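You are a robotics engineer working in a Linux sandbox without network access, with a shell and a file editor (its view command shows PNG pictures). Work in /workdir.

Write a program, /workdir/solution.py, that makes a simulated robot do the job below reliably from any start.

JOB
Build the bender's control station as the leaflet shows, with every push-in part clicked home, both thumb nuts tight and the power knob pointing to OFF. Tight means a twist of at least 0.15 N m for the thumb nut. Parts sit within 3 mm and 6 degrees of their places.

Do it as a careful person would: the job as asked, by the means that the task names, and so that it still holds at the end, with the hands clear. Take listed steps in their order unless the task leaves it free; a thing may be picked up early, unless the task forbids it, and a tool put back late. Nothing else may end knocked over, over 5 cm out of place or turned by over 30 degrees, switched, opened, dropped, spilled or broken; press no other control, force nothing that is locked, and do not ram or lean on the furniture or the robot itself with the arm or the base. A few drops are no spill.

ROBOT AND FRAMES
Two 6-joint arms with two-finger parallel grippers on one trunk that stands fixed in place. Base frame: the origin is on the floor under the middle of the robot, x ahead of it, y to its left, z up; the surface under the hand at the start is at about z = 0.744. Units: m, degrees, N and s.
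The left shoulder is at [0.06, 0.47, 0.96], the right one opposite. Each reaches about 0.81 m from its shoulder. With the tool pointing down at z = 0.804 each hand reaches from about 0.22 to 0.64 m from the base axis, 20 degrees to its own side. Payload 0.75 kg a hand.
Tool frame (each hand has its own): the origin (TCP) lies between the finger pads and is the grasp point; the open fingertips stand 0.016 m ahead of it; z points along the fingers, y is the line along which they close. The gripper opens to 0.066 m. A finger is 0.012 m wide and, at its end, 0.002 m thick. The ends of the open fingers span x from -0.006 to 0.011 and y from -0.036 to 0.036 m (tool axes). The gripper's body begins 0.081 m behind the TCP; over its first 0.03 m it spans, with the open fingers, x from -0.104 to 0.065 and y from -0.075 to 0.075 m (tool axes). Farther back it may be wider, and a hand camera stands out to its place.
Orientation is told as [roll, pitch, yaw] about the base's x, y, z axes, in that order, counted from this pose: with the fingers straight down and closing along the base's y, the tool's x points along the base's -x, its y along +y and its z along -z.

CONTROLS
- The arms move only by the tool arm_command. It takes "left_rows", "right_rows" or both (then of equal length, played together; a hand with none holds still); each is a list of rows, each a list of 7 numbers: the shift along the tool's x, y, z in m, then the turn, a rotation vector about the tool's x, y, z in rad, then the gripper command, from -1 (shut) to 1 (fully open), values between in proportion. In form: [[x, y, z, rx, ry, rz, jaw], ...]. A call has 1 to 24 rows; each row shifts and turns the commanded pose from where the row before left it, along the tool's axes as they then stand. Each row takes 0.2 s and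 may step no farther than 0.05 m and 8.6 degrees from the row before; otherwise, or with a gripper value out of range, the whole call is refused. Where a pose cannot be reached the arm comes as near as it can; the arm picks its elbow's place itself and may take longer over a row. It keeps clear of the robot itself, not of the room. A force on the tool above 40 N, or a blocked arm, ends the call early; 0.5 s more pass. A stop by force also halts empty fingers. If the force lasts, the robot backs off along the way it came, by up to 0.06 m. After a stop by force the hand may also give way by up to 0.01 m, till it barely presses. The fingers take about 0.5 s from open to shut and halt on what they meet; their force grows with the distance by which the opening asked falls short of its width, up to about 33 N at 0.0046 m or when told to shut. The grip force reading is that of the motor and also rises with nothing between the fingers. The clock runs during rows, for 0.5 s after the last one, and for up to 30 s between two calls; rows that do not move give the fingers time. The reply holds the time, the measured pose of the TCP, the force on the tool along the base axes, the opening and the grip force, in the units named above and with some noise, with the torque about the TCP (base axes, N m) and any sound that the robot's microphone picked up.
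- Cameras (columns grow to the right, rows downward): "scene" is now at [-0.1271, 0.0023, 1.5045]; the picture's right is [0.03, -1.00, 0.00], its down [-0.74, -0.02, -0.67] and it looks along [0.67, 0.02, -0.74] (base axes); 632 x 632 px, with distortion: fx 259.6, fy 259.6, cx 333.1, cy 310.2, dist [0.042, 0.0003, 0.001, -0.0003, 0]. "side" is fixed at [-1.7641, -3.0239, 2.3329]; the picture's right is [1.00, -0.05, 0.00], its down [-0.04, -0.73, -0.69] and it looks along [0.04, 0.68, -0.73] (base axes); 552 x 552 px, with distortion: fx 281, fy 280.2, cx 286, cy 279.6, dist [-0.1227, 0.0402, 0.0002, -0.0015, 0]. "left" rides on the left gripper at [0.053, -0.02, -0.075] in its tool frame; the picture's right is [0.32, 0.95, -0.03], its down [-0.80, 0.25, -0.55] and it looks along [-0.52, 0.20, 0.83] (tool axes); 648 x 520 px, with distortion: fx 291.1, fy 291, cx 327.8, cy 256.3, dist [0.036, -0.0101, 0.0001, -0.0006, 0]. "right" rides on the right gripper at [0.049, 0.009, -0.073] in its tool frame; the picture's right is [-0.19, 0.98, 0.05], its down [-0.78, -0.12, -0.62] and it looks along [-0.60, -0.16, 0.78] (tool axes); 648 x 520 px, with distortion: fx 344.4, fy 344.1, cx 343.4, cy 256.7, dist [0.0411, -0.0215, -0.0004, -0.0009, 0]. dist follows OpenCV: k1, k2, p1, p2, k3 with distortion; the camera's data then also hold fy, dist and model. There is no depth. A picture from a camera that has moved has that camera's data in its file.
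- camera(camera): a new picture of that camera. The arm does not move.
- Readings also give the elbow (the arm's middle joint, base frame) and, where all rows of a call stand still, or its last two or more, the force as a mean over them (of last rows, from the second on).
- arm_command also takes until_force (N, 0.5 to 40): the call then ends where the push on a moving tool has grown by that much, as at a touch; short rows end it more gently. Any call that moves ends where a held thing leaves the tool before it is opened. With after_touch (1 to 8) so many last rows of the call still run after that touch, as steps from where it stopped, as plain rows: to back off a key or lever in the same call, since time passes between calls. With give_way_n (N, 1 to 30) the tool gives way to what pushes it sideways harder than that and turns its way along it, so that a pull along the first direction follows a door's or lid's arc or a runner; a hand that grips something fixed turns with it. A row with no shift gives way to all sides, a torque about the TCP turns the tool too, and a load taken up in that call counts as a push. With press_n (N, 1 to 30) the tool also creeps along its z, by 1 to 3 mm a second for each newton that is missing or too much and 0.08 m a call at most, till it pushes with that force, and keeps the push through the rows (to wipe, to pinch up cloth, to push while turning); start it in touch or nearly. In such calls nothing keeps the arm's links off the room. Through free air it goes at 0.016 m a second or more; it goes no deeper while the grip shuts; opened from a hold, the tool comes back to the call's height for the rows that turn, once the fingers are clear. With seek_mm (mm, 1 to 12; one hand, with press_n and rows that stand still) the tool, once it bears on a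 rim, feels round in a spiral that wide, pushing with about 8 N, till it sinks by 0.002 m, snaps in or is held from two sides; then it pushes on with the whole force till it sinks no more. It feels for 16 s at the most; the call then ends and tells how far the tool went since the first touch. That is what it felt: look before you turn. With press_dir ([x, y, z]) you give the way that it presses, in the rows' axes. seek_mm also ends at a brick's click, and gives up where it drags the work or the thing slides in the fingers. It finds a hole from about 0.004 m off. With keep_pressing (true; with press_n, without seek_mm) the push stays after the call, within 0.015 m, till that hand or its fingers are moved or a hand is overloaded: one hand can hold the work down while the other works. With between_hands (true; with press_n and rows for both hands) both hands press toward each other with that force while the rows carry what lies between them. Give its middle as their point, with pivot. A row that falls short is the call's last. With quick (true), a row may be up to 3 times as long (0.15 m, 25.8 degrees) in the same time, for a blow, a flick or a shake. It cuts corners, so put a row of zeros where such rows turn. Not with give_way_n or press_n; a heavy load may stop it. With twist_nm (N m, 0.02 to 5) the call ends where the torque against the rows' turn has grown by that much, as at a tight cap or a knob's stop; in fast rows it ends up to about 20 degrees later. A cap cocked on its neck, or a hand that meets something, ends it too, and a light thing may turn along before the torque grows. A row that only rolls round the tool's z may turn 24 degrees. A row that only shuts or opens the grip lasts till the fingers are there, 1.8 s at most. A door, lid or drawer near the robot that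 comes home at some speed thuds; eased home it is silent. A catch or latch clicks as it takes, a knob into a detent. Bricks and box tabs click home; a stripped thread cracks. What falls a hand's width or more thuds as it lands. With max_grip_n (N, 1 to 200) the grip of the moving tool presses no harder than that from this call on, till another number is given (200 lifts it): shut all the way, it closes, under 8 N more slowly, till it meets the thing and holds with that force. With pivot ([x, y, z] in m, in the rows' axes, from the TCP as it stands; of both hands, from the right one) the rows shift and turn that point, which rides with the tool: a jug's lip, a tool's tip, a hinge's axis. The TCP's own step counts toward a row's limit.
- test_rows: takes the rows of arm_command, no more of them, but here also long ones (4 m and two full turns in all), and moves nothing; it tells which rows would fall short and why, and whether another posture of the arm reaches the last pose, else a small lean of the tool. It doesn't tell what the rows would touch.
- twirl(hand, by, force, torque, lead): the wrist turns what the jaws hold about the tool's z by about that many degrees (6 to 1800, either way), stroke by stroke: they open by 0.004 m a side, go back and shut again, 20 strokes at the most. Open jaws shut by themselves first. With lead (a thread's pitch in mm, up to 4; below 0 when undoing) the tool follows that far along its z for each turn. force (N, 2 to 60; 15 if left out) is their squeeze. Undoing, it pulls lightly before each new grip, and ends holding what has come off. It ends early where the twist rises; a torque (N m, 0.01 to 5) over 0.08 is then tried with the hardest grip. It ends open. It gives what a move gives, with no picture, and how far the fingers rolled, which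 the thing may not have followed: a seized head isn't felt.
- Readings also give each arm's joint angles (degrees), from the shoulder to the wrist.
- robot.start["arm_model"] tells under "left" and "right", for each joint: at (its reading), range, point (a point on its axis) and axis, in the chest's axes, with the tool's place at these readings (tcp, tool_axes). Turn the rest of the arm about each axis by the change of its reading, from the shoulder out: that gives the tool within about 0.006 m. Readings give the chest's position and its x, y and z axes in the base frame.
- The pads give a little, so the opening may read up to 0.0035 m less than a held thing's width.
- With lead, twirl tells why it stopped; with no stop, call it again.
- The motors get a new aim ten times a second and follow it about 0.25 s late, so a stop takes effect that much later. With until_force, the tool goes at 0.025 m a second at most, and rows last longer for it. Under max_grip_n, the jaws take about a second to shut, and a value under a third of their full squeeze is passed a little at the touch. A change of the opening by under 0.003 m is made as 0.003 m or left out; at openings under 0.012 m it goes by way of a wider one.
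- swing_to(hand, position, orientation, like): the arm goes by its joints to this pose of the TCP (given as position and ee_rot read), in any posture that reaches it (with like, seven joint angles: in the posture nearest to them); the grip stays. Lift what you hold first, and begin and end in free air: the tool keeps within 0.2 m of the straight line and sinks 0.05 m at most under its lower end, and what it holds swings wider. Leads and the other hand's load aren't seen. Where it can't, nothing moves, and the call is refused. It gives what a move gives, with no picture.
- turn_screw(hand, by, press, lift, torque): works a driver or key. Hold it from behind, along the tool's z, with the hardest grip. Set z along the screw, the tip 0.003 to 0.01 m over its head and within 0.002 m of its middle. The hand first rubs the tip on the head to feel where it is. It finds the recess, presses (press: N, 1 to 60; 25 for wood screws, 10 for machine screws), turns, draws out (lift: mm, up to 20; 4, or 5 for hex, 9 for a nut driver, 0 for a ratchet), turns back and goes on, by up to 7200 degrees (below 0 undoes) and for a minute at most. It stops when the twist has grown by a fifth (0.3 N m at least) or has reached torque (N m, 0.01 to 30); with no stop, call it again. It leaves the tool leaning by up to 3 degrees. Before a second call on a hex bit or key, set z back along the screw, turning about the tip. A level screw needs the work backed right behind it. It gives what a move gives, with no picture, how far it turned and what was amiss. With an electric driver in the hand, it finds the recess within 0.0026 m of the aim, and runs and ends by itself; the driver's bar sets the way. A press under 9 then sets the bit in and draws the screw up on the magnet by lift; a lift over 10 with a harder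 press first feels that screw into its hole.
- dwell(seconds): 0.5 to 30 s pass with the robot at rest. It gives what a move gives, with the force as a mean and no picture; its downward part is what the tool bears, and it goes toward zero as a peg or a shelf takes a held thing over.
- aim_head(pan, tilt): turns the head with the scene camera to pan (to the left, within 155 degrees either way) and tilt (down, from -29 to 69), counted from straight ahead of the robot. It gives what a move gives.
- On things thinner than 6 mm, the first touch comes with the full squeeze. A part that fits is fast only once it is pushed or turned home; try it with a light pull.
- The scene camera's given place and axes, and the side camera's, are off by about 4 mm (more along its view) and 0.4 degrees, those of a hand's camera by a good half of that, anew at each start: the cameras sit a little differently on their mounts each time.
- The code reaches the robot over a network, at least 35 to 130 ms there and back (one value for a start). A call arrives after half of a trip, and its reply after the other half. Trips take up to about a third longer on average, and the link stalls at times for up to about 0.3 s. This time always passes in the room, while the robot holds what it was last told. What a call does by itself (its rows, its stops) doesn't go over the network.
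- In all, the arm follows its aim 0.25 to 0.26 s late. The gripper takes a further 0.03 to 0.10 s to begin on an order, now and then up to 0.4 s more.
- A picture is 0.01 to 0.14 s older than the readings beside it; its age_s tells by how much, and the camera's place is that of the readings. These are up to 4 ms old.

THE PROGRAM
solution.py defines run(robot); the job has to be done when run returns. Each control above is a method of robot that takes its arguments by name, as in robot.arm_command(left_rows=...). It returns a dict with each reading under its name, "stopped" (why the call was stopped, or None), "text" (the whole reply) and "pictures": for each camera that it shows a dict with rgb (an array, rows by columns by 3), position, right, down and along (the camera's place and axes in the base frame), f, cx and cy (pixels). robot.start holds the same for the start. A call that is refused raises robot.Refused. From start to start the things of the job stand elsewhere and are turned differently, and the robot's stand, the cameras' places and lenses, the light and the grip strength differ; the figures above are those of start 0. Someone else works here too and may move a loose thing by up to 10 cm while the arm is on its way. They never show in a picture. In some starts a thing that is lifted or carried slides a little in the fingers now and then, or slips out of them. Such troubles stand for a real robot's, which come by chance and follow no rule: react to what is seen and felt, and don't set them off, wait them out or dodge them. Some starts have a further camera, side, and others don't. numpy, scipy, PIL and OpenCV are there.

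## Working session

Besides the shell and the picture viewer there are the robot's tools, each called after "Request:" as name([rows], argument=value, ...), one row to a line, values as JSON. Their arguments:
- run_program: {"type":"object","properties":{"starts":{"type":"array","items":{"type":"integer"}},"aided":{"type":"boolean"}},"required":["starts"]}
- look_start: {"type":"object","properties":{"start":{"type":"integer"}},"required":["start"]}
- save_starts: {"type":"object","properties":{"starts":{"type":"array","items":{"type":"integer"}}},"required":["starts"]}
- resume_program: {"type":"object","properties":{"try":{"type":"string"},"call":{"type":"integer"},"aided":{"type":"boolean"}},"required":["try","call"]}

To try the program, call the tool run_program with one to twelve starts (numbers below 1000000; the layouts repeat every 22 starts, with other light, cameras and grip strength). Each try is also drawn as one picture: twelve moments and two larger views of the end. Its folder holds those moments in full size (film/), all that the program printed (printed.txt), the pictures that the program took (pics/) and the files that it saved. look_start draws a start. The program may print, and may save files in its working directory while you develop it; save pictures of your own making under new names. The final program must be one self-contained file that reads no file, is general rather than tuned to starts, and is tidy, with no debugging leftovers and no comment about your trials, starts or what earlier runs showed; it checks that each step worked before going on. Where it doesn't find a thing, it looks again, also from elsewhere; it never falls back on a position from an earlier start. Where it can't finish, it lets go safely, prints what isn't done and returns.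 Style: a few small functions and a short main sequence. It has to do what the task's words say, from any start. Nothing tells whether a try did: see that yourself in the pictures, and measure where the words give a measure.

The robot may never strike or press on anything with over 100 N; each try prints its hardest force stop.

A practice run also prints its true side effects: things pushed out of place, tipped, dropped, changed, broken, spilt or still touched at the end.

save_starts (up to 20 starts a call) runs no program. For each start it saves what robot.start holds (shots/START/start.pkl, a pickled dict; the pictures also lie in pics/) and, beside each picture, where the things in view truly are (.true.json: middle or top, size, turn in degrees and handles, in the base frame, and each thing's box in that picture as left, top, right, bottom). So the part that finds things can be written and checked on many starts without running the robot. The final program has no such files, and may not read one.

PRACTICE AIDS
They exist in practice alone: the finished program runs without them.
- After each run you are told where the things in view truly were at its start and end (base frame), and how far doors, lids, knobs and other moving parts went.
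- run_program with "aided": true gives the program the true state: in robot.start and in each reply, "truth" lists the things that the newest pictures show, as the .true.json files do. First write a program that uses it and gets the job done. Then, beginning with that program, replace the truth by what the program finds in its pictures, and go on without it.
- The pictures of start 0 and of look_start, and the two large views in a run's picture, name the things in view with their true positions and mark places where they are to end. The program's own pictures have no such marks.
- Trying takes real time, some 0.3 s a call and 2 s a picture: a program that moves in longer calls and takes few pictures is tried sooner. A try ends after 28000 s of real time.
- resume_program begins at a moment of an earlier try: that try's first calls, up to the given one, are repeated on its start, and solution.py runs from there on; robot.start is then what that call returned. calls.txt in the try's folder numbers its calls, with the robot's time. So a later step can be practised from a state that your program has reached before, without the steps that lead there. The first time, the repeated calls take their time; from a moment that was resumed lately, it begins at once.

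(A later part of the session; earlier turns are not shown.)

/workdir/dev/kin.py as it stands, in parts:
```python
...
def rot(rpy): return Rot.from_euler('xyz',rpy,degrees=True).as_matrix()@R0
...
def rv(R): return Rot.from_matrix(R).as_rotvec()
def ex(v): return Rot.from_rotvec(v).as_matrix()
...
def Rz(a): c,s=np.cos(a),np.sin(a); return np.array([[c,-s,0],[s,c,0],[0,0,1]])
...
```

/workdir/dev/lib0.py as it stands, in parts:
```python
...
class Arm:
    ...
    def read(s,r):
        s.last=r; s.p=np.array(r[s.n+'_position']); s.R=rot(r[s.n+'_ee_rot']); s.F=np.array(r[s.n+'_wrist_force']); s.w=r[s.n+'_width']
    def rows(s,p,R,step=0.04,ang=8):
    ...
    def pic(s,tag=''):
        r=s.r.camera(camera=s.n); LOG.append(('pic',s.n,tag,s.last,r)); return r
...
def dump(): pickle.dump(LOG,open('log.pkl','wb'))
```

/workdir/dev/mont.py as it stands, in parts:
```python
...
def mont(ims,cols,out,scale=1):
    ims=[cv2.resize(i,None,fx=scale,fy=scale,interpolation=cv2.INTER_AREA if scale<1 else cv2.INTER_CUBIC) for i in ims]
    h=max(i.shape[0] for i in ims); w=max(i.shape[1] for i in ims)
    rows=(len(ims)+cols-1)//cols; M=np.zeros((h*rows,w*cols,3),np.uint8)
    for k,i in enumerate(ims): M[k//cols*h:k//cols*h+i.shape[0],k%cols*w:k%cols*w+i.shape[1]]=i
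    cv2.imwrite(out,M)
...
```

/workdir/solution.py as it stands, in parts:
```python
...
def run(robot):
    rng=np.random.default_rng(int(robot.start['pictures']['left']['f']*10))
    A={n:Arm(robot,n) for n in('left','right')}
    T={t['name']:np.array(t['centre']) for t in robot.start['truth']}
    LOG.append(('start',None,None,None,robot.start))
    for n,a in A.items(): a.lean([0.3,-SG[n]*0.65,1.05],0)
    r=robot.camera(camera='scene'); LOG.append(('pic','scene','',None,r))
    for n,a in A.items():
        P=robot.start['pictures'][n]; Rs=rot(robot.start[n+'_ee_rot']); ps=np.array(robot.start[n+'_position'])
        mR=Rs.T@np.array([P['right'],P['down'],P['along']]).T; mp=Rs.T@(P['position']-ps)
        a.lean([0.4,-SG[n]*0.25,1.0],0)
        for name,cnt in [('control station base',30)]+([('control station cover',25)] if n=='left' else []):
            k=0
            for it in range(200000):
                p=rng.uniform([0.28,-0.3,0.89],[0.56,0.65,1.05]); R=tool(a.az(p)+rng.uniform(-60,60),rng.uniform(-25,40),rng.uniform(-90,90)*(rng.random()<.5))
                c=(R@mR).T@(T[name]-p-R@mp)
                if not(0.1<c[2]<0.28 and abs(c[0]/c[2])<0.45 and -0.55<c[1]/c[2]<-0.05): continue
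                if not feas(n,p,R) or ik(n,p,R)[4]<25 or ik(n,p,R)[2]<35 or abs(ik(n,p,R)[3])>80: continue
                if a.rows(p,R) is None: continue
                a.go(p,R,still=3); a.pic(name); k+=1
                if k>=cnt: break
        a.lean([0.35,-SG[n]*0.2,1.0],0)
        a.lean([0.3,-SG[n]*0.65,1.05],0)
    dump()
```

View /workdir/v/a.png

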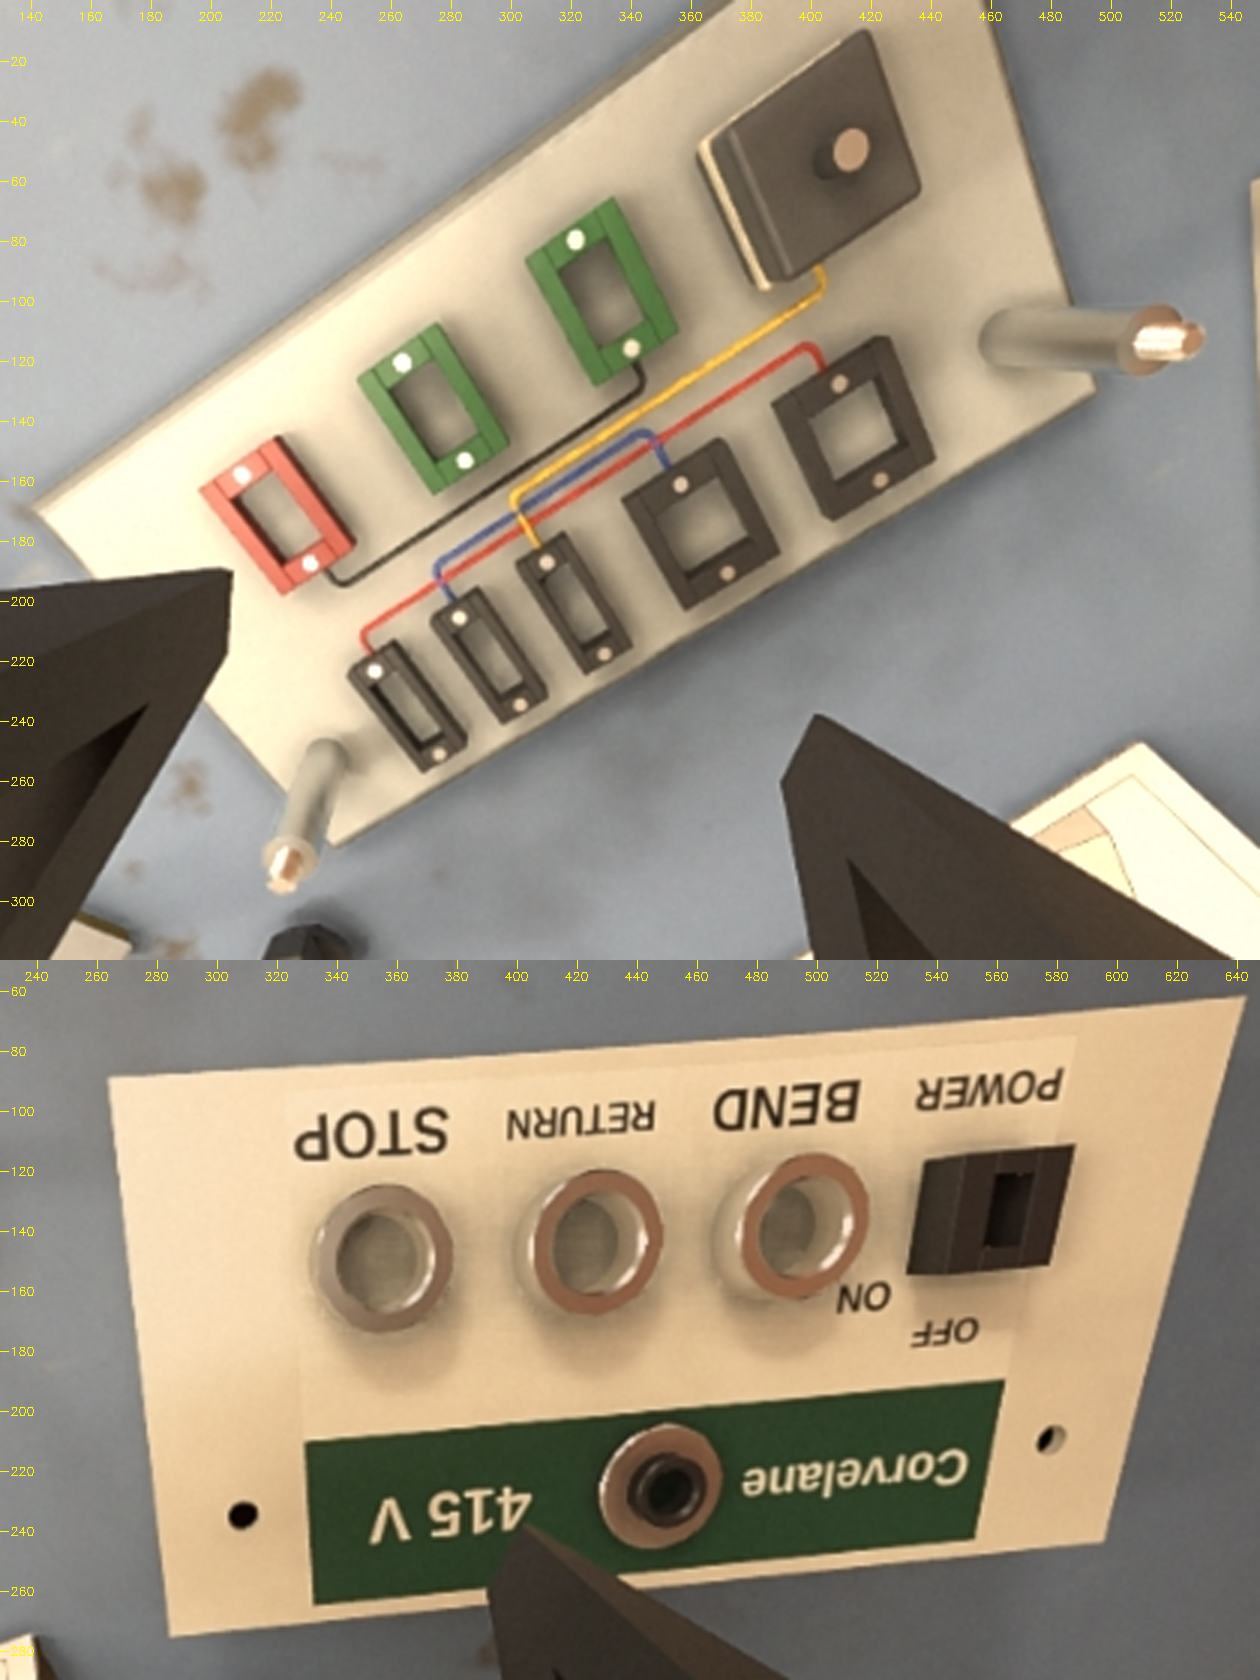

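```bash
cd /workdir; cat > /tmp/t.py <<'E'
import cv2,numpy as np,json
np.set_printoptions(precision=1,suppress=True,linewidth=200)
def cam(f):
    j=json.load(open(f)); return np.array([[j['f'],0,j['cx']],[0,j['fy'],j['cy']],[0,0,1]]),np.array(j['dist'],float)
K,D=cam('runs/006_start1/pics/094_left.json')
def solve(P,U,px):
    ok,r,t=cv2.solvePnP(np.array(P,float),px(U),K,D,flags=cv2.SOLVEPNP_SQPNP); r,t=cv2.solvePnPRefineLM(np.array(P,float),px(U),K,D,r,t)
    print('res',(cv2.projectPoints(np.array(P,float),r,t,K,D)[0][:,0]-px(U)).ravel())
    R=cv2.Rodrigues(r)[0]; C=-R.T@t[:,0]; print('cam',C)
    def back(U,z):
        d=np.c_[cv2.undistortPoints(px(U)[:,None],K,D)[:,0],np.ones(len(U))]@R; return (C+d*((z-C[2])/d[:,2:]))[:,:2].round(1).tolist()
    return back
px=lambda U:(np.array(U,float)-[0,960]+.5)/3-.5+[228,50]
b=solve([[120,-60,60],[-120,-60,60],[-120,60,60],[120,60,60]],[[108,1078],[1246,996],[1104,1541],[169,1637]],px)
print('holes',b([[243,1515],[1051,1439]],60)); print('label',b([[305,1443],[1005,1379],[975,1538],[314,1605]],60))
print('knob top',b([[959,1153],[1076,1145],[1050,1264],[940,1274],[994,1175],[1033,1173],[1021,1247],[984,1249]],71),'bot',b([[925,1160],[907,1274]],60))
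print('rings',b([[315,1258],[454,1256],[384,1185],[381,1333],[336,1259],[432,1258],[528,1245],[663,1240],[600,1169],[590,1315],[736,1228],[869,1222]],71))
print('lamp',b([[600,1490],[723,1480],[665,1424],[658,1549]],64),b([[630,1490],[704,1488],[646,1490],[690,1490]],70))
px=lambda U:(np.array(U,float)+.5)/3-.5+[130,0]
b=solve([[116,-56,8],[116,56,8],[-116,56,8],[-103,38,73.5],[103,38,73.5]],[[38,513],[335,845],[1095,389],[1188,341],[282,879]],px)
for z in (15,):
  print('dots',b([[242,475],[310,563],[402,362],[465,461],[576,239],[631,348],[374,670],[439,753],[459,617],[520,704],[547,562],[604,653],[681,484],[727,573],[839,383],[880,480]],z))
  print('green',b([[526,258],[614,197],[679,330],[595,386],[558,273],[605,240],[647,319],[601,350]],z))
  print('relay',b([[622,497],[722,438],[779,552],[688,609],[657,513],[714,482],[746,546],[692,578]],z))
  print('fuse',b([[516,565],[566,534],[632,645],[588,674],[540,584],[568,567],[608,632],[583,645]],z))
print('switch',b([[725,128],[868,28],[921,190],[785,282],[850,148]],35), b([[1000,337],[328,760]],8))
E
python3 /tmp/t.py
```

```text
res [-0.2 -0.  -0.  -0.1 -0.   0.3  0.3 -0.1]
cam [111.8 -21.1 261.3]
holes [[100.1, 31.6], [-99.8, 31.6]]
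label [[84.6, 16.0], [-84.9, 15.8], [-85.0, 55.5], [84.6, 55.6]]
knob top [[-54.1, -34.1], [-79.3, -33.7], [-79.2, -10.3], [-54.5, -10.3], [-62.6, -29.3], [-71.2, -29.0], [-71.8, -14.4], [-63.5, -14.7]] bot [[-56.1, -34.0], [-56.1, -10.3]]
rings [[81.9, -23.5], [53.0, -21.9], [67.3, -36.3], [68.7, -7.7], [77.6, -23.0], [57.6, -21.8], [37.3, -22.9], [8.3, -21.9], [22.7, -36.4], [23.4, -7.9], [-7.4, -23.1], [-36.7, -22.1]]
lamp [[15.8, 32.6], [-14.4, 33.0], [1.0, 18.3], [0.5, 48.6]] [[11.6, 31.6], [-6.1, 32.8], [7.8, 32.0], [-2.8, 33.0]]
res [ 4.8 -1.8 -0.8 -2.3 -4.9 -1.3  2.5 -0.3 -2.5  4.8]
cam [  1.6 -23.  243.7]
dots [[69.7, -37.1], [69.2, -11.8], [22.5, -37.0], [22.5, -11.3], [-24.9, -36.8], [-24.4, -11.4], [72.6, 19.5], [72.0, 48.5], [45.6, 19.7], [45.3, 48.6], [18.6, 20.0], [18.7, 48.6], [-19.7, 21.6], [-19.2, 47.5], [-63.0, 21.7], [-62.4, 47.6]]
green [[-13.4, -39.6], [-36.1, -39.2], [-35.8, -8.7], [-13.0, -8.9], [-18.0, -33.3], [-30.3, -33.3], [-30.6, -14.7], [-18.2, -14.7]]
relay [[-5.7, 16.5], [-33.4, 17.6], [-33.0, 50.0], [-6.1, 50.3], [-11.2, 24.5], [-26.9, 25.6], [-26.5, 44.0], [-10.9, 43.7]]
fuse [[25.7, 16.4], [10.9, 16.7], [11.3, 50.8], [25.3, 51.3], [23.2, 23.8], [14.8, 24.0], [14.9, 44.2], [22.3, 43.7]]
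switch [[-57.1, -36.1], [-87.3, -35.5], [-86.3, -6.0], [-55.7, -6.0], [-76.8, -20.1]] [[-102.7, 34.8], [101.7, 35.3]]
```

```bash
cd /workdir; cat > dev/vis.py <<'E'
import cv2
from kin import *
from scipy.spatial import ConvexHull
def pose(R=np.eye(3),p=(0,0,0)):
    T=np.eye(4); T[:3,:3]=R; T[:3,3]=p; return T
def inv(T): return pose(T[:3,:3].T,-T[:3,:3].T@T[:3,3])
def app(T,P): return P@T[:3,:3].T+T[:3,3]
def twist(T): return np.r_[T[:3,3],rv(T[:3,:3])]
def nudge(v): return pose(ex(v[3:]),v[:3])
def rect(w,d,z,x=0,y=0,c=0):
    a,b=w/2,d/2
    P=[(a,b),(-a,b),(-a,-b),(a,-b)] if not c else [(a,b-c),(a-c,b),(c-a,b),(-a,b-c),(-a,c-b),(c-a,-b),(a-c,-b),(a,c-b)]
    return np.c_[np.array(P)+[x,y],np.full(len(P),z)]
def ring(d,z,x=0,y=0,n=32):
    a=np.arange(n)*2*np.pi/n; return np.c_[x+d/2*np.cos(a),y+d/2*np.sin(a),np.full(n,z)]
def box(w,d,z0,z1,x=0,y=0,c=0): return np.r_[rect(w,d,z0,x,y,c),rect(w,d,z1,x,y,c)]
def rod(d,z0,z1,x=0,y=0): return np.r_[ring(d,z0,x,y),ring(d,z1,x,y)]
class Shape:
    def __init__(s,solids,marks=(),step=2.):
        E=[];s.planes=[];off=0;pid=0
        for V in solids:
            h=ConvexHull(V); s.planes.append(np.unique(h.equations.round(6),axis=0))
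            for f,nb in enumerate(h.neighbors):
                for k,g in enumerate(nb):
                    if f<g and h.equations[f,:3]@h.equations[g,:3]<.99999:
                        E.append((*(np.delete(h.simplices[f],k)+off),h.equations[f,:3],h.equations[g,:3],h.equations[f,:3]@h.equations[g,:3]<.5,pid))
            off+=len(V);pid+=1
        for V in marks:
            E+=[(off+i,off+(i+1)%len(V),[0,0,1],[0,0,1],True,pid) for i in range(len(V))]; off+=len(V);pid+=1
        s.V=np.vstack([*solids,*marks]); S=[]
        for i,j,n1,n2,sh,pid in E:
            l=np.linalg.norm(s.V[i]-s.V[j]); n=int(np.clip(round(l/step),1,30))
            S+=[(i,j,(k+.5)/n,*n1,*n2,sh,pid,min(l/n,step)) for k in range(n)]
        S=np.array(S); s.i,s.j=S[:,:2].T.astype(int); s.t=S[:,2:3]; s.n1=S[:,3:6]; s.n2=S[:,6:9]; s.sharp=S[:,9]>0; s.pid=S[:,10].astype(int); s.len=S[:,11]
        s.P=s.at(s.V); d=s.V[s.j]-s.V[s.i]; s.dir=d/np.linalg.norm(d,axis=1,keepdims=True); s.solids=solids
    def at(s,V): return V[s.i]*(1-s.t)+V[s.j]*s.t
    def hides(s,eye,P,margin=-0.05):
        out=np.zeros(len(P),bool)
        for pl in s.planes:
            a=pl[:,:3]@eye+pl[:,3]-margin; b=(P-eye)@pl[:,:3].T; t=-a/np.where(abs(b)<1e-9,1e-9,b)
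            out|=np.maximum(np.where(b<-1e-9,t,0).max(1),0)<np.minimum(np.where(b>=-1e-9,t,1).min(1),1)
        return out
    def visible(s,eye):
        v=eye-s.P; f1=(v*s.n1).sum(1)>0; f2=(v*s.n2).sum(1)>0
        k=np.flatnonzero((f1!=f2)|(s.sharp&f1)); return k[~s.hides(eye,s.P[k])]
FINGER=Shape([np.array([[-6,0,16],[11,0,16],[-6,3,16],[11,3,16],[-20,0,-81],[30,0,-81],[-20,48,-81],[30,48,-81],[-15,45,-45],[25,45,-45]],float)])
class View:
    def __init__(s,pic,rd=None,n=None):
        s.rgb=pic['rgb']; s.f=np.array([pic['f'],pic['fy']]); s.c=np.array([pic['cx'],pic['cy']]); s.D=np.array(pic['dist'],float)
        s.T=pose(Rot.from_matrix(np.array([pic['right'],pic['down'],pic['along']]).T).as_matrix(),np.array(pic['position'])*1e3)
        s.n=n
        if rd is not None:
            s.tool=pose(rot(rd[n+'_ee_rot']),np.array(rd[n+'_position'])*1e3); s.mount=inv(s.tool)@s.T; s.w=rd[n+'_width']*1e3; s.rd=rd
    @property
    def img(s): return cv2.GaussianBlur(np.sqrt(s.rgb.astype(np.float32)+10)*22,(0,0),.7)
    def proj(s,Q):
        x,y=Q[...,0]/Q[...,2],Q[...,1]/Q[...,2]; k1,k2,p1,p2,_=s.D; r2=np.minimum(x*x+y*y,3); c=1+k1*r2+k2*r2*r2
        return np.stack([x*c+2*p1*x*y+p2*(r2+2*x*x),y*c+p1*(r2+2*y*y)+2*p2*x*y],-1)*s.f+s.c
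    def edges(s,sh,T,sc,border=3):
        k=sh.visible(inv(T)[:3,3]/sc); Q=app(T,sh.P[k]*sc); u=s.proj(Q); h,w=s.rgb.shape[:2]
        ok=(Q[:,2]>20)&(u[:,0]>border)&(u[:,0]<w-1-border)&(u[:,1]>border)&(u[:,1]<h-1-border)
        if s.n:
            for g in(1,-1):
                f=lambda P:P*[1,g,1]-[0,s.w/2,0]
                ok&=~FINGER.hides(f(s.mount[:3,3]),f(app(s.mount,Q)),3)
        k,Q,u=k[ok],Q[ok],u[ok]; t=s.proj(Q+sh.dir[k]@T[:3,:3].T*.1)-u; l=np.linalg.norm(t,axis=1,keepdims=True)+1e-9; t/=l
        return k,u,np.c_[-t[:,1],t[:,0]],np.minimum(l[:,0]*10*sh.len[k]/3,1)
def orient_maps(img,blur):
    gx=cv2.Sobel(img,-1,1,0)/8; gy=cv2.Sobel(img,-1,0,1)/8
    a,b,c=(gx*gx).sum(2),(gx*gy).sum(2),(gy*gy).sum(2); m=np.sqrt(a+c); th=.5*np.arctan2(2*b,a-c)
    w=m*m/(m*m+36+cv2.GaussianBlur(m*m,(0,0),2))
    return [cv2.GaussianBlur(w*(np.cos(th-k*np.pi/8)**6-.15),(0,0),blur) for k in range(8)]
def slide(v,sh,Ts,sc,r,blur=1.2):
    M=[np.pad(m,r) for m in orient_maps(v.img,blur)]; out=[]
    for T in Ts:
        k,u,n,w=v.edges(sh,T,sc); S=np.zeros((2*r+1,2*r+1),np.float32)
        if len(k)<10: continue
        for (x,y),b,ww in zip(u.round().astype(int),np.round(np.arctan2(n[:,1],n[:,0])*8/np.pi).astype(int)%8,w): S+=ww*M[b][y:y+2*r+1,x:x+2*r+1]
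        y,x=np.unravel_index(S.argmax(),S.shape); a=np.r_[(u.mean(0)-v.c)/v.f,1]; b=a+np.r_[np.array([x-r,y-r])/v.f,0]
        out.append((S.max()/w.sum(),pose(ex(np.cross(a,b)/np.linalg.norm(a)/np.linalg.norm(b)))@T))
    return sorted(out,key=lambda o:-o[0])
def peaks(img,u,n,r):
    s=np.arange(-r-1,r+1.1,.5); t=np.c_[n[:,1],-n[:,0]]; pr=0
    for o in(-1,0,1):
        g=((u+o*t)[:,None]+s[:,None]*n[:,None]).astype(np.float32); pr=pr+cv2.remap(img,g[...,0],g[...,1],cv2.INTER_CUBIC,borderMode=cv2.BORDER_REPLICATE)/3
    g=np.linalg.norm(pr[:,2:]-pr[:,:-2],axis=2); a,b,c=g[:,:-2],g[:,1:-1],g[:,2:]
    return s[2:-2]+.25*np.clip((a-c)/(a-2*b+c-1e-9),-1,1),np.where((b>a)&(b>=c),b*b/(b*b+100),0)
def match(v,img,sh,T,sc,sig):
    k,u,n,w0=v.edges(sh,T,sc)
    pos,st=peaks(img,u,n,int(2.5*sig+1)); w=st*np.exp(-.5*(pos/sig)**2); b=w.argmax(1); i=np.arange(len(k))
    e=pos[i,b]; w=w[i,b]*w0; P=sh.P[k]*sc
    J=np.stack([((v.proj(app(T@nudge(d),P))-u)*n).sum(1)/d.sum() for d in np.diag([.01]*3+[1e-4]*3)],1)
    return k,u,n,e,w,J,w0
def refine(v,sh,T,sc,sigs=(3,3,2,2,1.5,1.5,1,1,1),prior=None,W=np.diag([1/400.]*3+[100.]*3)):
    img=v.img; prior=T if prior is None else prior
    for sig in sigs:
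        k,u,n,e,w,J,w0=match(v,img,sh,T,sc,sig); H=(J.T*w)@J/sig**2
        T=T@nudge(np.linalg.solve(H+W,(J.T*w)@e/sig**2+W@twist(inv(T)@prior)))
    return T,w.sum()/w0.sum(),H
def draw(v,items,k=2,crop=None):
    im=cv2.resize(v.rgb[...,::-1],None,fx=k,fy=k,interpolation=cv2.INTER_CUBIC); U=[]
    for sh,T,sc in items:
        u=v.edges(sh,T,sc)[1]; U.append(u)
        for p in u: cv2.circle(im,tuple(((p+.5)*k-.5).round().astype(int).tolist()),0 if k<3 else 1,(255,0,255),-1)
    if crop:
        c=(np.vstack(U).mean(0)*k).astype(int); im=cv2.getRectSubPix(im,(crop,crop),(float(c[0])+.5,float(c[1])+.5))
    return im
def load(run):
    L=pickle.load(open(f'/workdir/runs/{run}/log.pkl','rb')); V=[]
    for k,n,tag,rd,r in L:
        if k=='pic' and n!='scene': v=View(r['pictures'][n],rd,n); v.tag=tag; v.truth=r.get('truth'); V.append(v)
    return L[0][-1],V
def truepose(t): return pose(Rz(np.radians(t['yaw'])),np.array([*t['centre'][:2],t['foot_top_z'][0]])*1e3)
E
cat > dev/models.py <<'E'
from vis import *
BASE=dict(z0=4,pw=233,pd=113,z1=8,cz=15,cw=22,cd=30,ciw=12,cid=18,cy=-22,c1=-22,c2=22,c3=66,rz=15,rw=26,rd=30,riw=15,rid=18,ry=32,r1=-58,r2=-18,
 fz=15,fw=14,fd=32,fiw=8,fid=20,fy=32,f1=18,f2=44,f3=70,sx=100,sy=32,sd=12,sz=60,td=6,tz=73.5,ww=30,wz=36,wx=-66,wy=-22)
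def base(p):
    g=type('g',(),p); S=[box(240,120,0,g.z0),box(g.pw,g.pd,g.z0,g.z1),box(g.ww,g.ww,g.z1,g.wz,g.wx,g.wy)]; M=[]
    for k,xs in(('c',(g.c1,g.c2,g.c3)),('r',(g.r1,g.r2)),('f',(g.f1,g.f2,g.f3))):
        for x in xs: S.append(box(p[k+'w'],p[k+'d'],g.z1,p[k+'z'],x,p[k+'y'])); M.append(rect(p[k+'iw'],p[k+'id'],p[k+'z'],x,p[k+'y']))
    for x in(-g.sx,g.sx): S+=[rod(g.sd,g.z1,g.sz,x,g.sy),rod(g.td,g.sz,g.tz,x,g.sy)]
    return S,M
COVER=dict(h=60,hx=100,hy=32,hd=7,lw=170,ld=40,ly=35.8,rd=29,ri=20,rz=70,ry=-22,r1=-22,r2=22,r3=66,kx=-66,ky=-22,kw=24,kd=24,kz=71,kiw=8,kid=15,py=32,fd=30,fz=64,bd=17,bi=10,bz=71)
def cover(p):
    g=type('g',(),p); S=[box(240,120,0,g.h),box(g.kw,g.kd,g.h,g.kz,g.kx,g.ky),rod(g.fd,g.h,g.fz,0,g.py),rod(g.bd,g.fz,g.bz,0,g.py)]
    M=[ring(g.hd,g.h,x,g.hy,16) for x in(-g.hx,g.hx)]+[rect(g.lw,g.ld,g.h,0,g.ly),rect(g.kiw,g.kid,g.kz,g.kx,g.ky),ring(g.bi,g.bz,0,g.py)]
    for x in(g.r1,g.r2,g.r3): S.append(rod(g.rd,g.h,g.rz,x,g.ry)); M.append(ring(g.ri,g.rz,x,g.ry))
    return S,M
E
cat > /tmp/t.py <<'E'
import sys; sys.path.insert(0,'dev')
from models import *; from mont import mont
SHP={'control station base':Shape(*base(BASE)),'control station cover':Shape(*cover(COVER))}
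for run in sys.argv[1:]:
    st,V=load(run); tr={t['name']:t for t in st['truth']}; sc=tr['control station base']['size'][0]/.24; out=[];ims=[]
    for v in V:
        sh=SHP[v.tag]; T0=inv(v.T)@truepose(tr[v.tag]); d=T0[:3,3]/np.linalg.norm(T0[:3,3])
        c=slide(v,sh,[pose(ex(d*np.radians(a)),d*z)@T0 for a in(-5,-2.5,0,2.5,5) for z in(-8,0,8)],sc,40,2)
        T,s,H=max((refine(v,sh,T,sc) for _,T in c[:3]),key=lambda o:o[1]); out.append((T,s,H))
        if len(out)%9==1: ims.append(draw(v,[(sh,T,sc)],2)[:640,100:1200])
    print(np.array([o[1] for o in out]).round(2))
    pickle.dump(out,open(f'runs/{run}/fit.pkl','wb')); mont(ims[:6],2,'v/a.png',.9)
E
export OMP_NUM_THREADS=1 OPENBLAS_NUM_THREADS=1; time (python3 /tmp/t.py 006_start8 006_start1 & python3 /tmp/t.py 006_start15 006_start19; wait)
```

```text
[0.55 0.68 0.66 0.66 0.68 0.68 0.67 0.61 0.72 0.56 0.76 0.7  0.6  0.68 0.6  0.57 0.65 0.68 0.62 0.7  0.73 0.65 0.59 0.62 0.67 0.6  0.73 0.66 0.67 0.67 0.74 0.7  0.75 0.77 0.68 0.74 0.74 0.79 0.76
 0.79 0.78 0.75 0.77 0.7  0.8  0.79 0.75 0.72 0.71 0.76 0.69 0.8  0.73 0.77 0.7  0.6  0.53 0.49 0.52 0.56 0.6  0.54 0.5  0.49 0.57 0.58 0.57 0.6  0.52 0.54 0.5  0.54 0.55 0.49 0.57 0.53 0.51 0.47
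 0.59 0.5  0.54 0.48 0.54 0.52 0.56]
[0.6  0.62 0.51 0.47 0.58 0.66 0.6  0.64 0.61 0.63 0.48 0.52 0.52 0.51 0.59 0.4  0.59 0.61 0.51 0.61 0.6  0.69 0.65 0.47 0.5  0.54 0.58 0.58 0.52 0.54 0.61 0.67 0.59 0.63 0.63 0.66 0.62 0.62 0.65
 0.58 0.67 0.64 0.66 0.67 0.65 0.65 0.64 0.63 0.64 0.65 0.7  0.56 0.62 0.64 0.67 0.57 0.61 0.46 0.55 0.56 0.58 0.58 0.57 0.55 0.59 0.56 0.56 0.58 0.52 0.55 0.5  0.61 0.58 0.56 0.53 0.59 0.58 0.57
 0.54 0.52 0.62 0.59 0.61 0.56 0.52]
[0.62 0.55 0.53 0.63 0.46 0.64 0.56 0.6  0.57 0.59 0.61 0.6  0.61 0.53 0.57 0.53 0.52 0.53 0.59 0.59 0.56 0.58 0.57 0.6  0.61 0.56 0.6  0.61 0.56 0.58 0.65 0.65 0.61 0.74 0.61 0.71 0.66 0.67 0.63
 0.59 0.69 0.66 0.68 0.68 0.66 0.64 0.64 0.67 0.62 0.59 0.66 0.71 0.67 0.7  0.71 0.56 0.55 0.56 0.57 0.55 0.55 0.56 0.49 0.51 0.51 0.55 0.54 0.58 0.6  0.55 0.53 0.58 0.46 0.53 0.54 0.51 0.55 0.46
 0.58 0.58 0.53 0.5  0.54 0.53 0.51]
[0.53 0.54 0.44 0.47 0.63 0.67 0.5  0.5  0.5  0.51 0.54 0.62 0.61 0.64 0.54 0.52 0.57 0.5  0.57 0.57 0.55 0.55 0.61 0.56 0.6  0.56 0.57 0.52 0.56 0.47 0.65 0.65 0.67 0.66 0.63 0.71 0.66 0.66 0.66
 0.67 0.63 0.66 0.64 0.66 0.67 0.64 0.64 0.64 0.69 0.63 0.62 0.64 0.68 0.68 0.64 0.53 0.52 0.53 0.57 0.58 0.47 0.46 0.54 0.42 0.51 0.5  0.57 0.54 0.54 0.53 0.36 0.56 0.53 0.48 0.51 0.52 0.54 0.5
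 0.57 0.54 0.58 0.53 0.6  0.54 0.57]
real	1m37.611s
user	3m11.253s
sys	0m2.411s
```

View /workdir/v/a.png

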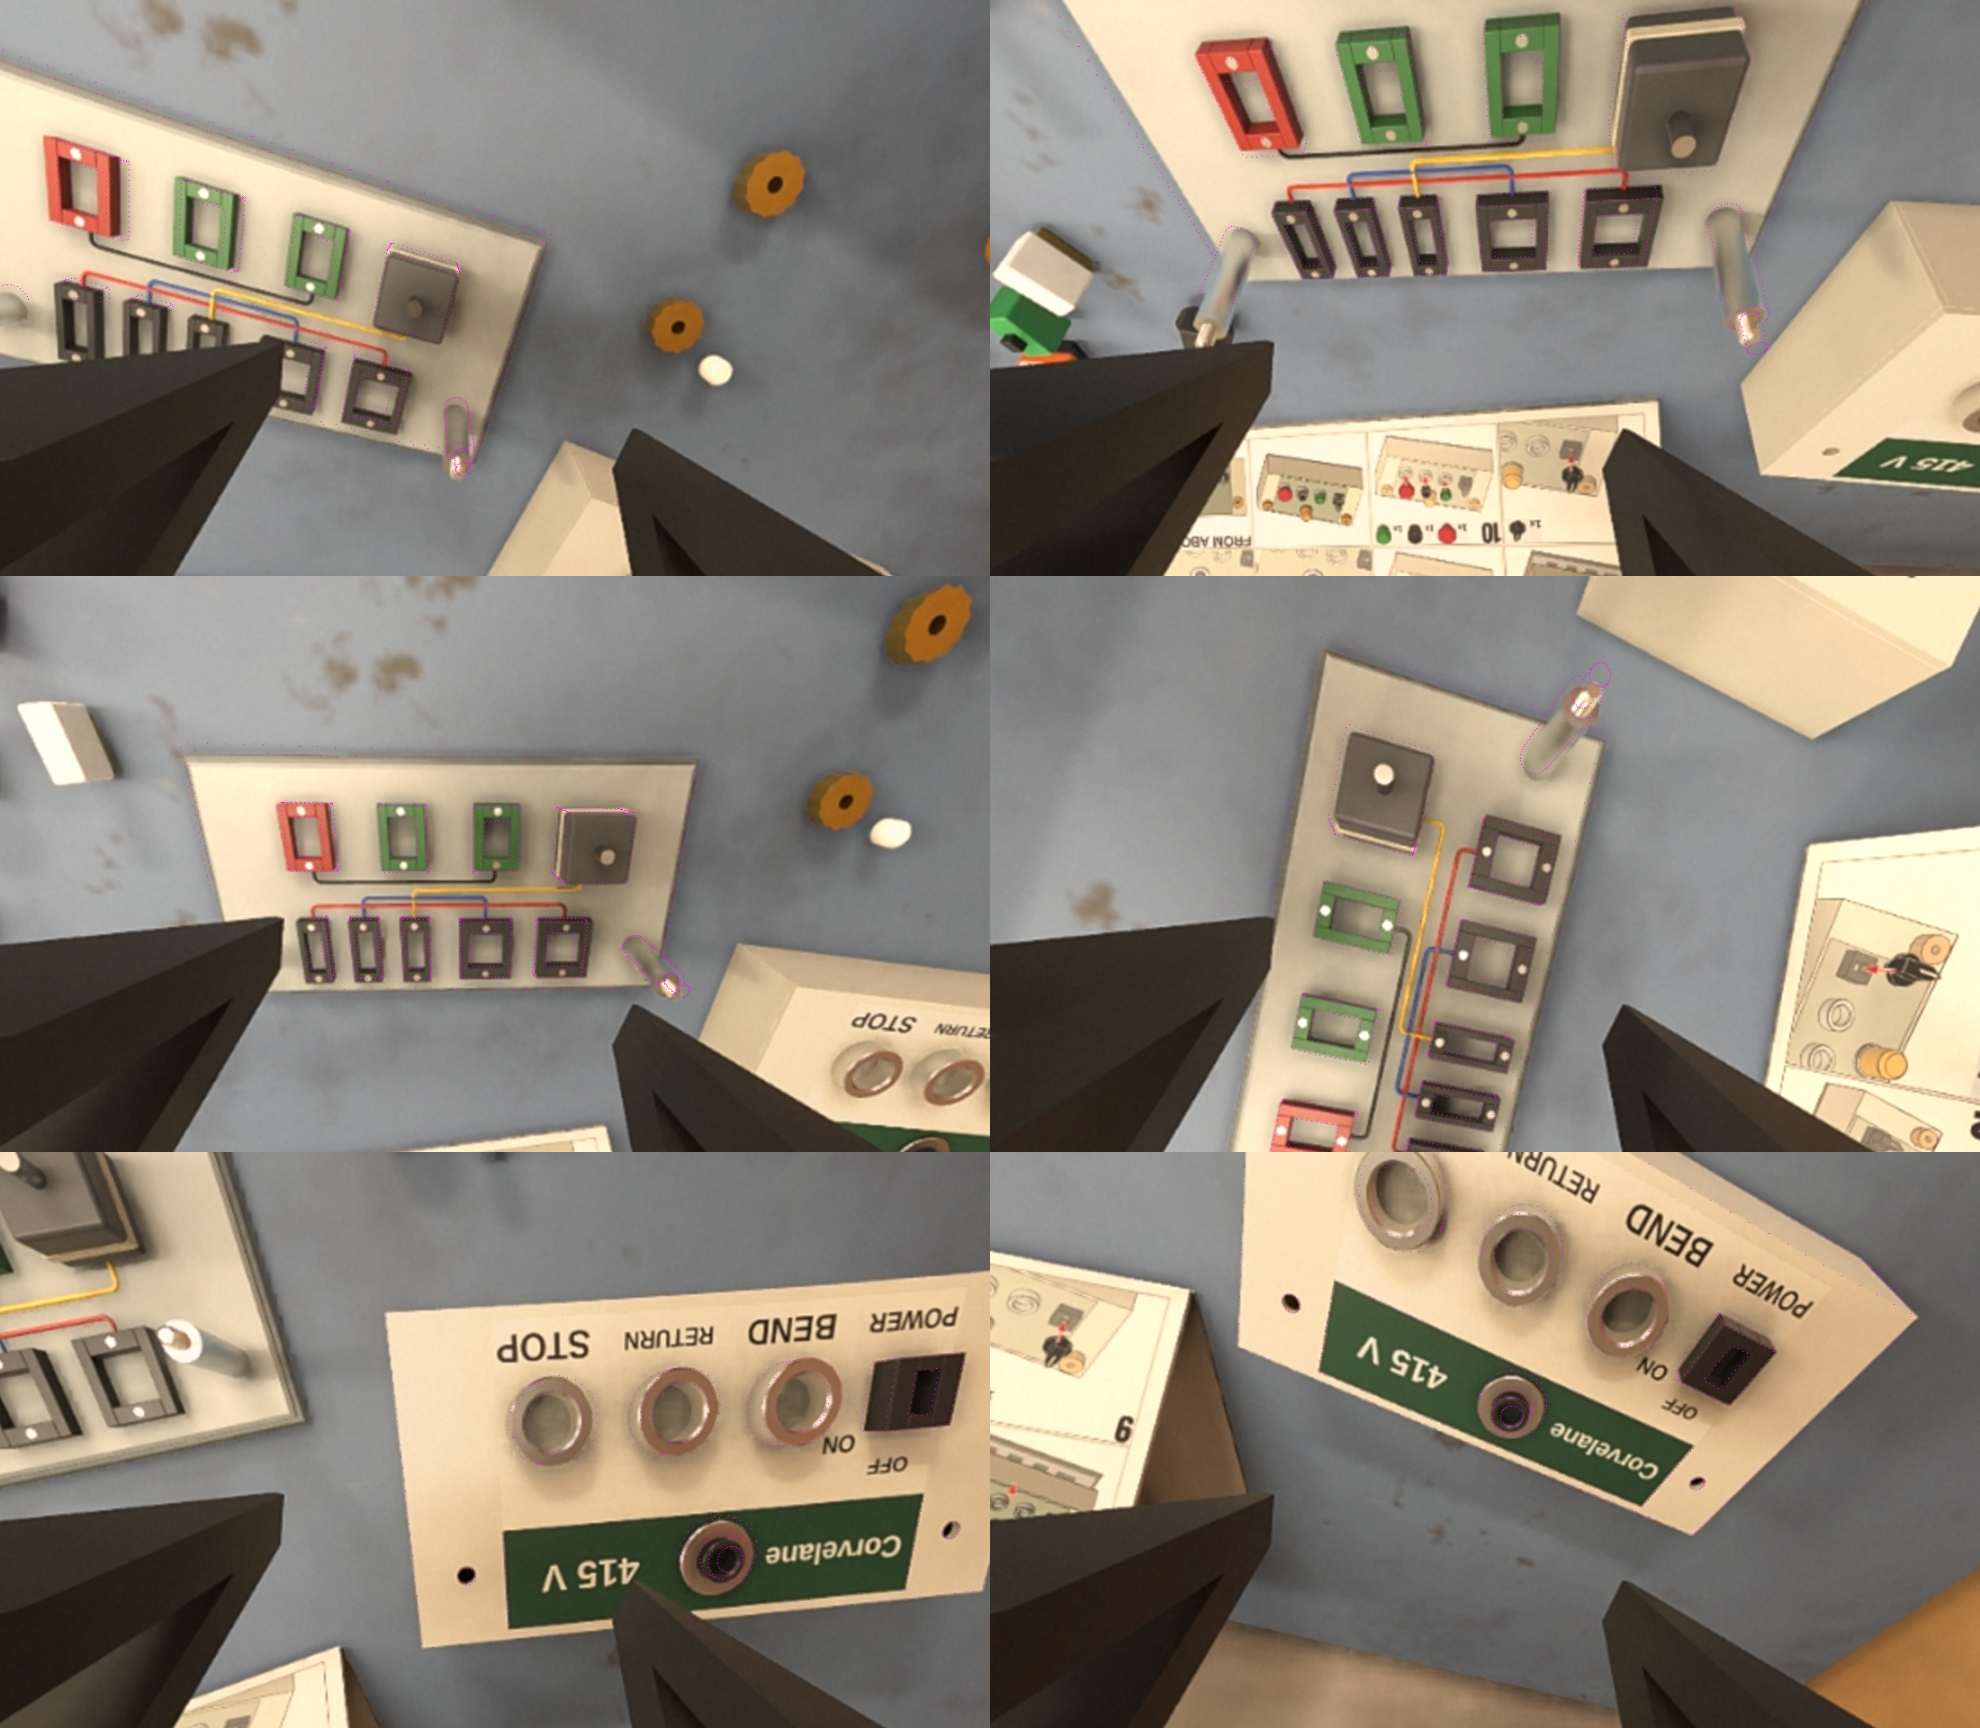

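```bash
cd /workdir; cat > dev/ba.py <<'E'
from models import *
def ba(fn,p,obs,sigs,fixed=(),step=2.,dof=None):
    keys=[k for k in p if k not in fixed]; imgs=[o[0].img for o in obs]
    for sig in sigs:
        sh=Shape(*fn(p),step=step); dP=[]
        for k in keys: S,M=fn({**p,k:p[k]+.01}); dP.append(sh.at(np.vstack([*S,*M]))-sh.P)
        A=np.eye(len(keys))*.3; B=np.zeros(len(keys)); st=[]; sco=[]
        for o,img in zip(obs,imgs):
            v,T,sc=o; k,u,n,e,w,J,w0=match(v,img,sh,T,sc,sig); sco.append(w.sum()/w0.sum())
            G=np.stack([((v.proj(app(T,(sh.P[k]+d[k])*sc))-u)*n).sum(1)/.01 for d in dP],1)
            Hi=np.linalg.inv((J.T*w)@J+(np.diag([.01]*3+[100]*3) if dof is None else dof)); C=(J.T*w)@G; b=(J.T*w)@e
            A+=(G.T*w)@G-C.T@Hi@C; B+=(G.T*w)@e-C.T@Hi@b; st.append((Hi,C,b))
        d=np.linalg.solve(A,B)
        for o,(Hi,C,b) in zip(obs,st): o[1]=o[1]@nudge(Hi@(b-C@d))
        for k,x in zip(keys,d): p[k]=round(float(p[k]+x),2)
    print('score',np.percentile(sco,[0,10,50,100]).round(2)); print(p); return sco
E
cat > /tmp/t.py <<'E'
import sys; sys.path.insert(0,'dev')
from ba import *; from mont import mont
tag='control station '+sys.argv[1]; fn,p=(base,BASE) if 'base' in tag else (cover,COVER)
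obs=[]
for run in '006_start8 006_start1 006_start15 006_start19'.split():
    st,V=load(run); tr={t['name']:t for t in st['truth']}; sc=tr['control station base']['size'][0]/.24
    o=[[v,f[0],sc] for v,f in zip(V,pickle.load(open(f'runs/{run}/fit.pkl','rb'))) if v.tag==tag and f[1]>.5]; obs+=o[::2] if 'base' in tag else o
if 'base' in tag: p.update(sz=57,tz=70)
ba(fn,p,obs,[3]*5+[2]*6); ba(fn,p,obs,[1.5]*5+[1]*8)
sh=Shape(*fn(p)); obs.sort(key=lambda o:o[1][2,3])
mont([draw(v,[(sh,T,sc)],3)[:800] for v,T,sc in obs[:2]],1,f'v/{sys.argv[1]}.png',1)
E
export OMP_NUM_THREADS=1 OPENBLAS_NUM_THREADS=1; time (python3 /tmp/t.py base & python3 /tmp/t.py cover; wait)
```

```text
score [0.79 0.82 0.85 0.92]
{'h': 59.71, 'hx': 99.8, 'hy': 31.69, 'hd': 6.47, 'lw': 169.49, 'ld': 39.67, 'ly': 35.77, 'rd': 28.37, 'ri': 20.35, 'rz': 70.53, 'ry': -21.89, 'r1': -22.7, 'r2': 22.31, 'r3': 67.35, 'kx': -67.48, 'ky': -21.91, 'kw': 23.65, 'kd': 23.46, 'kz': 70.37, 'kiw': 8.65, 'kid': 14.51, 'py': 34.29, 'fd': 29.99, 'fz': 61.64, 'bd': 16.61, 'bi': 12.86, 'bz': 67.41}
score [0.74 0.77 0.8  0.89]
{'h': 59.63, 'hx': 99.86, 'hy': 31.8, 'hd': 6.65, 'lw': 169.47, 'ld': 39.7, 'ly': 35.78, 'rd': 28.4, 'ri': 20.6, 'rz': 70.5, 'ry': -21.9, 'r1': -22.7, 'r2': 22.29, 'r3': 67.34, 'kx': -67.51, 'ky': -21.94, 'kw': 23.66, 'kd': 23.48, 'kz': 70.26, 'kiw': 8.68, 'kid': 14.53, 'py': 34.03, 'fd': 30.14, 'fz': 61.88, 'bd': 16.8, 'bi': 10.46, 'bz': 66.48}
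score [0.7  0.77 0.83 0.93]
{'z0': 0.09, 'pw': 234.55, 'pd': 113.99, 'z1': 9.96, 'cz': 17.29, 'cw': 22.16, 'cd': 30.2, 'ciw': 12.79, 'cid': 19.12, 'cy': -25.18, 'c1': -23.01, 'c2': 22.44, 'c3': 67.97, 'rz': 17.04, 'rw': 28.18, 'rd': 32.01, 'riw': 18.85, 'rid': 18.8, 'ry': 32.3, 'r1': -60.68, 'r2': -18.31, 'fz': 17.12, 'fw': 14.97, 'fd': 33.88, 'fiw': 8.72, 'fid': 23.64, 'fy': 32.29, 'f1': 19.05, 'f2': 45.31, 'f3': 71.54, 'sx': 101.05, 'sy': 33.09, 'sd': 11.78, 'sz': 62.0, 'td': 4.24, 'tz': 73.01, 'ww': 29.31, 'wz': 37.93, 'wx': -68.63, 'wy': -23.02}Traceback (most recent call last):
  File "/tmp/t.py", line 9, in <module>
    ba(fn,p,obs,[3]*5+[2]*6); ba(fn,p,obs,[1.5]*5+[1]*8)
                              ~~^^^^^^^^^^^^^^^^^^^^^^^^
  File "/workdir/dev/ba.py", line 5, in ba
    sh=Shape(*fn(p),step=step); dP=[]
  File "/workdir/dev/vis.py", line 22, in __init__
    h=ConvexHull(V); s.planes.append(np.unique(h.equations.round(6),axis=0))
  File "scipy/spatial/_qhull.pyx", line 2492, in scipy.spatial._qhull.ConvexHull.__init__
  File "scipy/spatial/_qhull.pyx", line 356, in scipy.spatial._qhull._Qhull.__init__
scipy.spatial._qhull.QhullError: QH6154 Qhull precision error: Initial simplex is flat (facet 1 is coplanar with the interior point)

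While executing:  | qhull i Qt
Options selected for Qhull 2020.2.r 2020/08/31:
  run-id 329823120  incidence  Qtriangulate  _pre-merge  _zero-centrum
  _max-width 2.4e+02  Error-roundoff 1.5e-13  _one-merge 1e-12
  _near-inside 5.2e-12  Visible-distance 3e-13  U-max-coplanar 3e-13
  Width-outside 5.9e-13  _wide-facet 1.8e-12  _maxoutside 1.2e-12

The input to qhull appears to be less than 3 dimensional, or a
computation has overflowed.

Qhull could not construct a clearly convex simplex from points:
- p3(v4): 1.2e+02   -60     0
- p2(v3): -1.2e+02   -60     0
- p0(v2): 1.2e+02    60     0
- p1(v1): -1.2e+02    60     0

The center point is coplanar with a facet, or a vertex is coplanar
with a neighboring facet.  The maximum round off error for
computing distances is 1.5e-13.  The center point, facets and distances
to the center point are as follows:

center point        0        0        0

facet p2 p0 p1 distance=    0
facet p3 p0 p1 distance=    0
facet p3 p2 p1 distance=    0
facet p3 p2 p0 distance=    0

These points either have a maximum or minimum x-coordinate, or
they maximize the determinant for k coordinates.  Trial points
are first selected from points that maximize a coordinate.

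The min and max coordinates for each dimension are:
  0:      -120       120  difference=  240
  1:       -60        60  difference=  120
  2:         0         0  difference=    0

If the input should be full dimensional, you have several options that
may determine an initial simplex:
  - use 'QJ'  to joggle the input and make it full dimensional
  - use 'QbB' to scale the points to the unit cube
  - use 'QR0' to randomly rotate the input for different maximum points
  - use 'Qs'  to search all points for the initial simplex
  - use 'En'  to specify a maximum roundoff error less than 1.5e-13.
  - trace execution with 'T3' to see the determinant for each point.

If the input is lower dimensional:
  - use 'QJ' to joggle the input and make it full dimensional
  - use 'Qbk:0Bk:0' to delete coordinate k from the input.  You should
    pick the coordinate with the least range.  The hull will have the
    correct topology.
  - determine the flat containing the points, rotate the points
    into a coordinate plane, and delete the other coordinates.
  - add one or more points to make the input full dimensional.


real	0m32.955s
user	0m47.382s
sys	0m1.298s
```

View /workdir/v/base.png

```text
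The path /workdir/v/base.png does not exist. Please provide a valid path.
```

```bash
cd /workdir; sed -i "s/^if 'base' in tag: p.update.*/p.update(z0=5,z1=10,cz=17,rz=17,fz=17,sz=61,tz=73.5,pw=232,pd=112,cy=-26,c1=-22.5,c2=22.5,c3=67.5,rw=28,rd=32,riw=18.6,rid=18.6,r1=-60,fw=15,fd=34,fid=23.6,f1=19,f2=45,f3=71,wx=-67.5,wz=38,ry=31,fy=31,td=5); FX=('sx','sy','tz','z0','c2','c3','c1')/; s/^ba(fn,p,obs,\[3\].*/ba(fn,p,obs,[3]*3+[2]*5,FX); ba(fn,p,obs,[1.5]*5+[1]*8,FX)/" /tmp/t.py; export OMP_NUM_THREADS=1 OPENBLAS_NUM_THREADS=1; python3 /tmp/t.py base; python3 - <<'E'
import cv2,numpy as np
c=lambda f,x,y:cv2.resize(cv2.imread(f)[y:y+108,x:x+108],None,fx=6,fy=6,interpolation=cv2.INTER_CUBIC)
a=np.hstack([c('runs/005_start0/pics/070_left.png',260,160),c('runs/004_start0/pics/034_left.png',20,20),c('runs/005_start0/pics/031_right.png',10,60)])
b=cv2.imread('v/base.png'); cv2.imwrite('v/base.png',np.vstack([a,b[:800]]))
E
```

```text
score [0.71 0.77 0.82 0.92]
{'z0': 5, 'pw': 232.69, 'pd': 113.12, 'z1': 10.56, 'cz': 17.87, 'cw': 21.95, 'cd': 29.97, 'ciw': 12.65, 'cid': 19.02, 'cy': -25.58, 'c1': -22.5, 'c2': 22.5, 'c3': 67.5, 'rz': 17.72, 'rw': 27.95, 'rd': 31.83, 'riw': 18.64, 'rid': 18.72, 'ry': 31.64, 'r1': -60.07, 'r2': -18.01, 'fz': 17.87, 'fw': 14.79, 'fd': 33.71, 'fiw': 8.63, 'fid': 23.62, 'fy': 31.59, 'f1': 19.03, 'f2': 45.05, 'f3': 71.05, 'sx': 100, 'sy': 32, 'sd': 11.59, 'sz': 62.48, 'td': 4.33, 'tz': 73.5, 'ww': 29.17, 'wz': 38.2, 'wx': -67.85, 'wy': -23.47}
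score [0.6  0.67 0.75 0.87]
{'z0': 5, 'pw': 231.73, 'pd': 112.1, 'z1': 11.15, 'cz': 18.17, 'cw': 21.93, 'cd': 29.95, 'ciw': 12.76, 'cid': 18.95, 'cy': -25.76, 'c1': -22.5, 'c2': 22.5, 'c3': 67.5, 'rz': 18.23, 'rw': 27.82, 'rd': 31.8, 'riw': 18.82, 'rid': 18.78, 'ry': 31.37, 'r1': -60.06, 'r2': -18.02, 'fz': 18.29, 'fw': 14.75, 'fd': 33.7, 'fiw': 8.69, 'fid': 23.5, 'fy': 31.36, 'f1': 19.01, 'f2': 45.02, 'f3': 71.0, 'sx': 100, 'sy': 32, 'sd': 11.79, 'sz': 62.45, 'td': 4.23, 'tz': 73.5, 'ww': 29.19, 'wz': 38.41, 'wx': -67.73, 'wy': -23.7}
```

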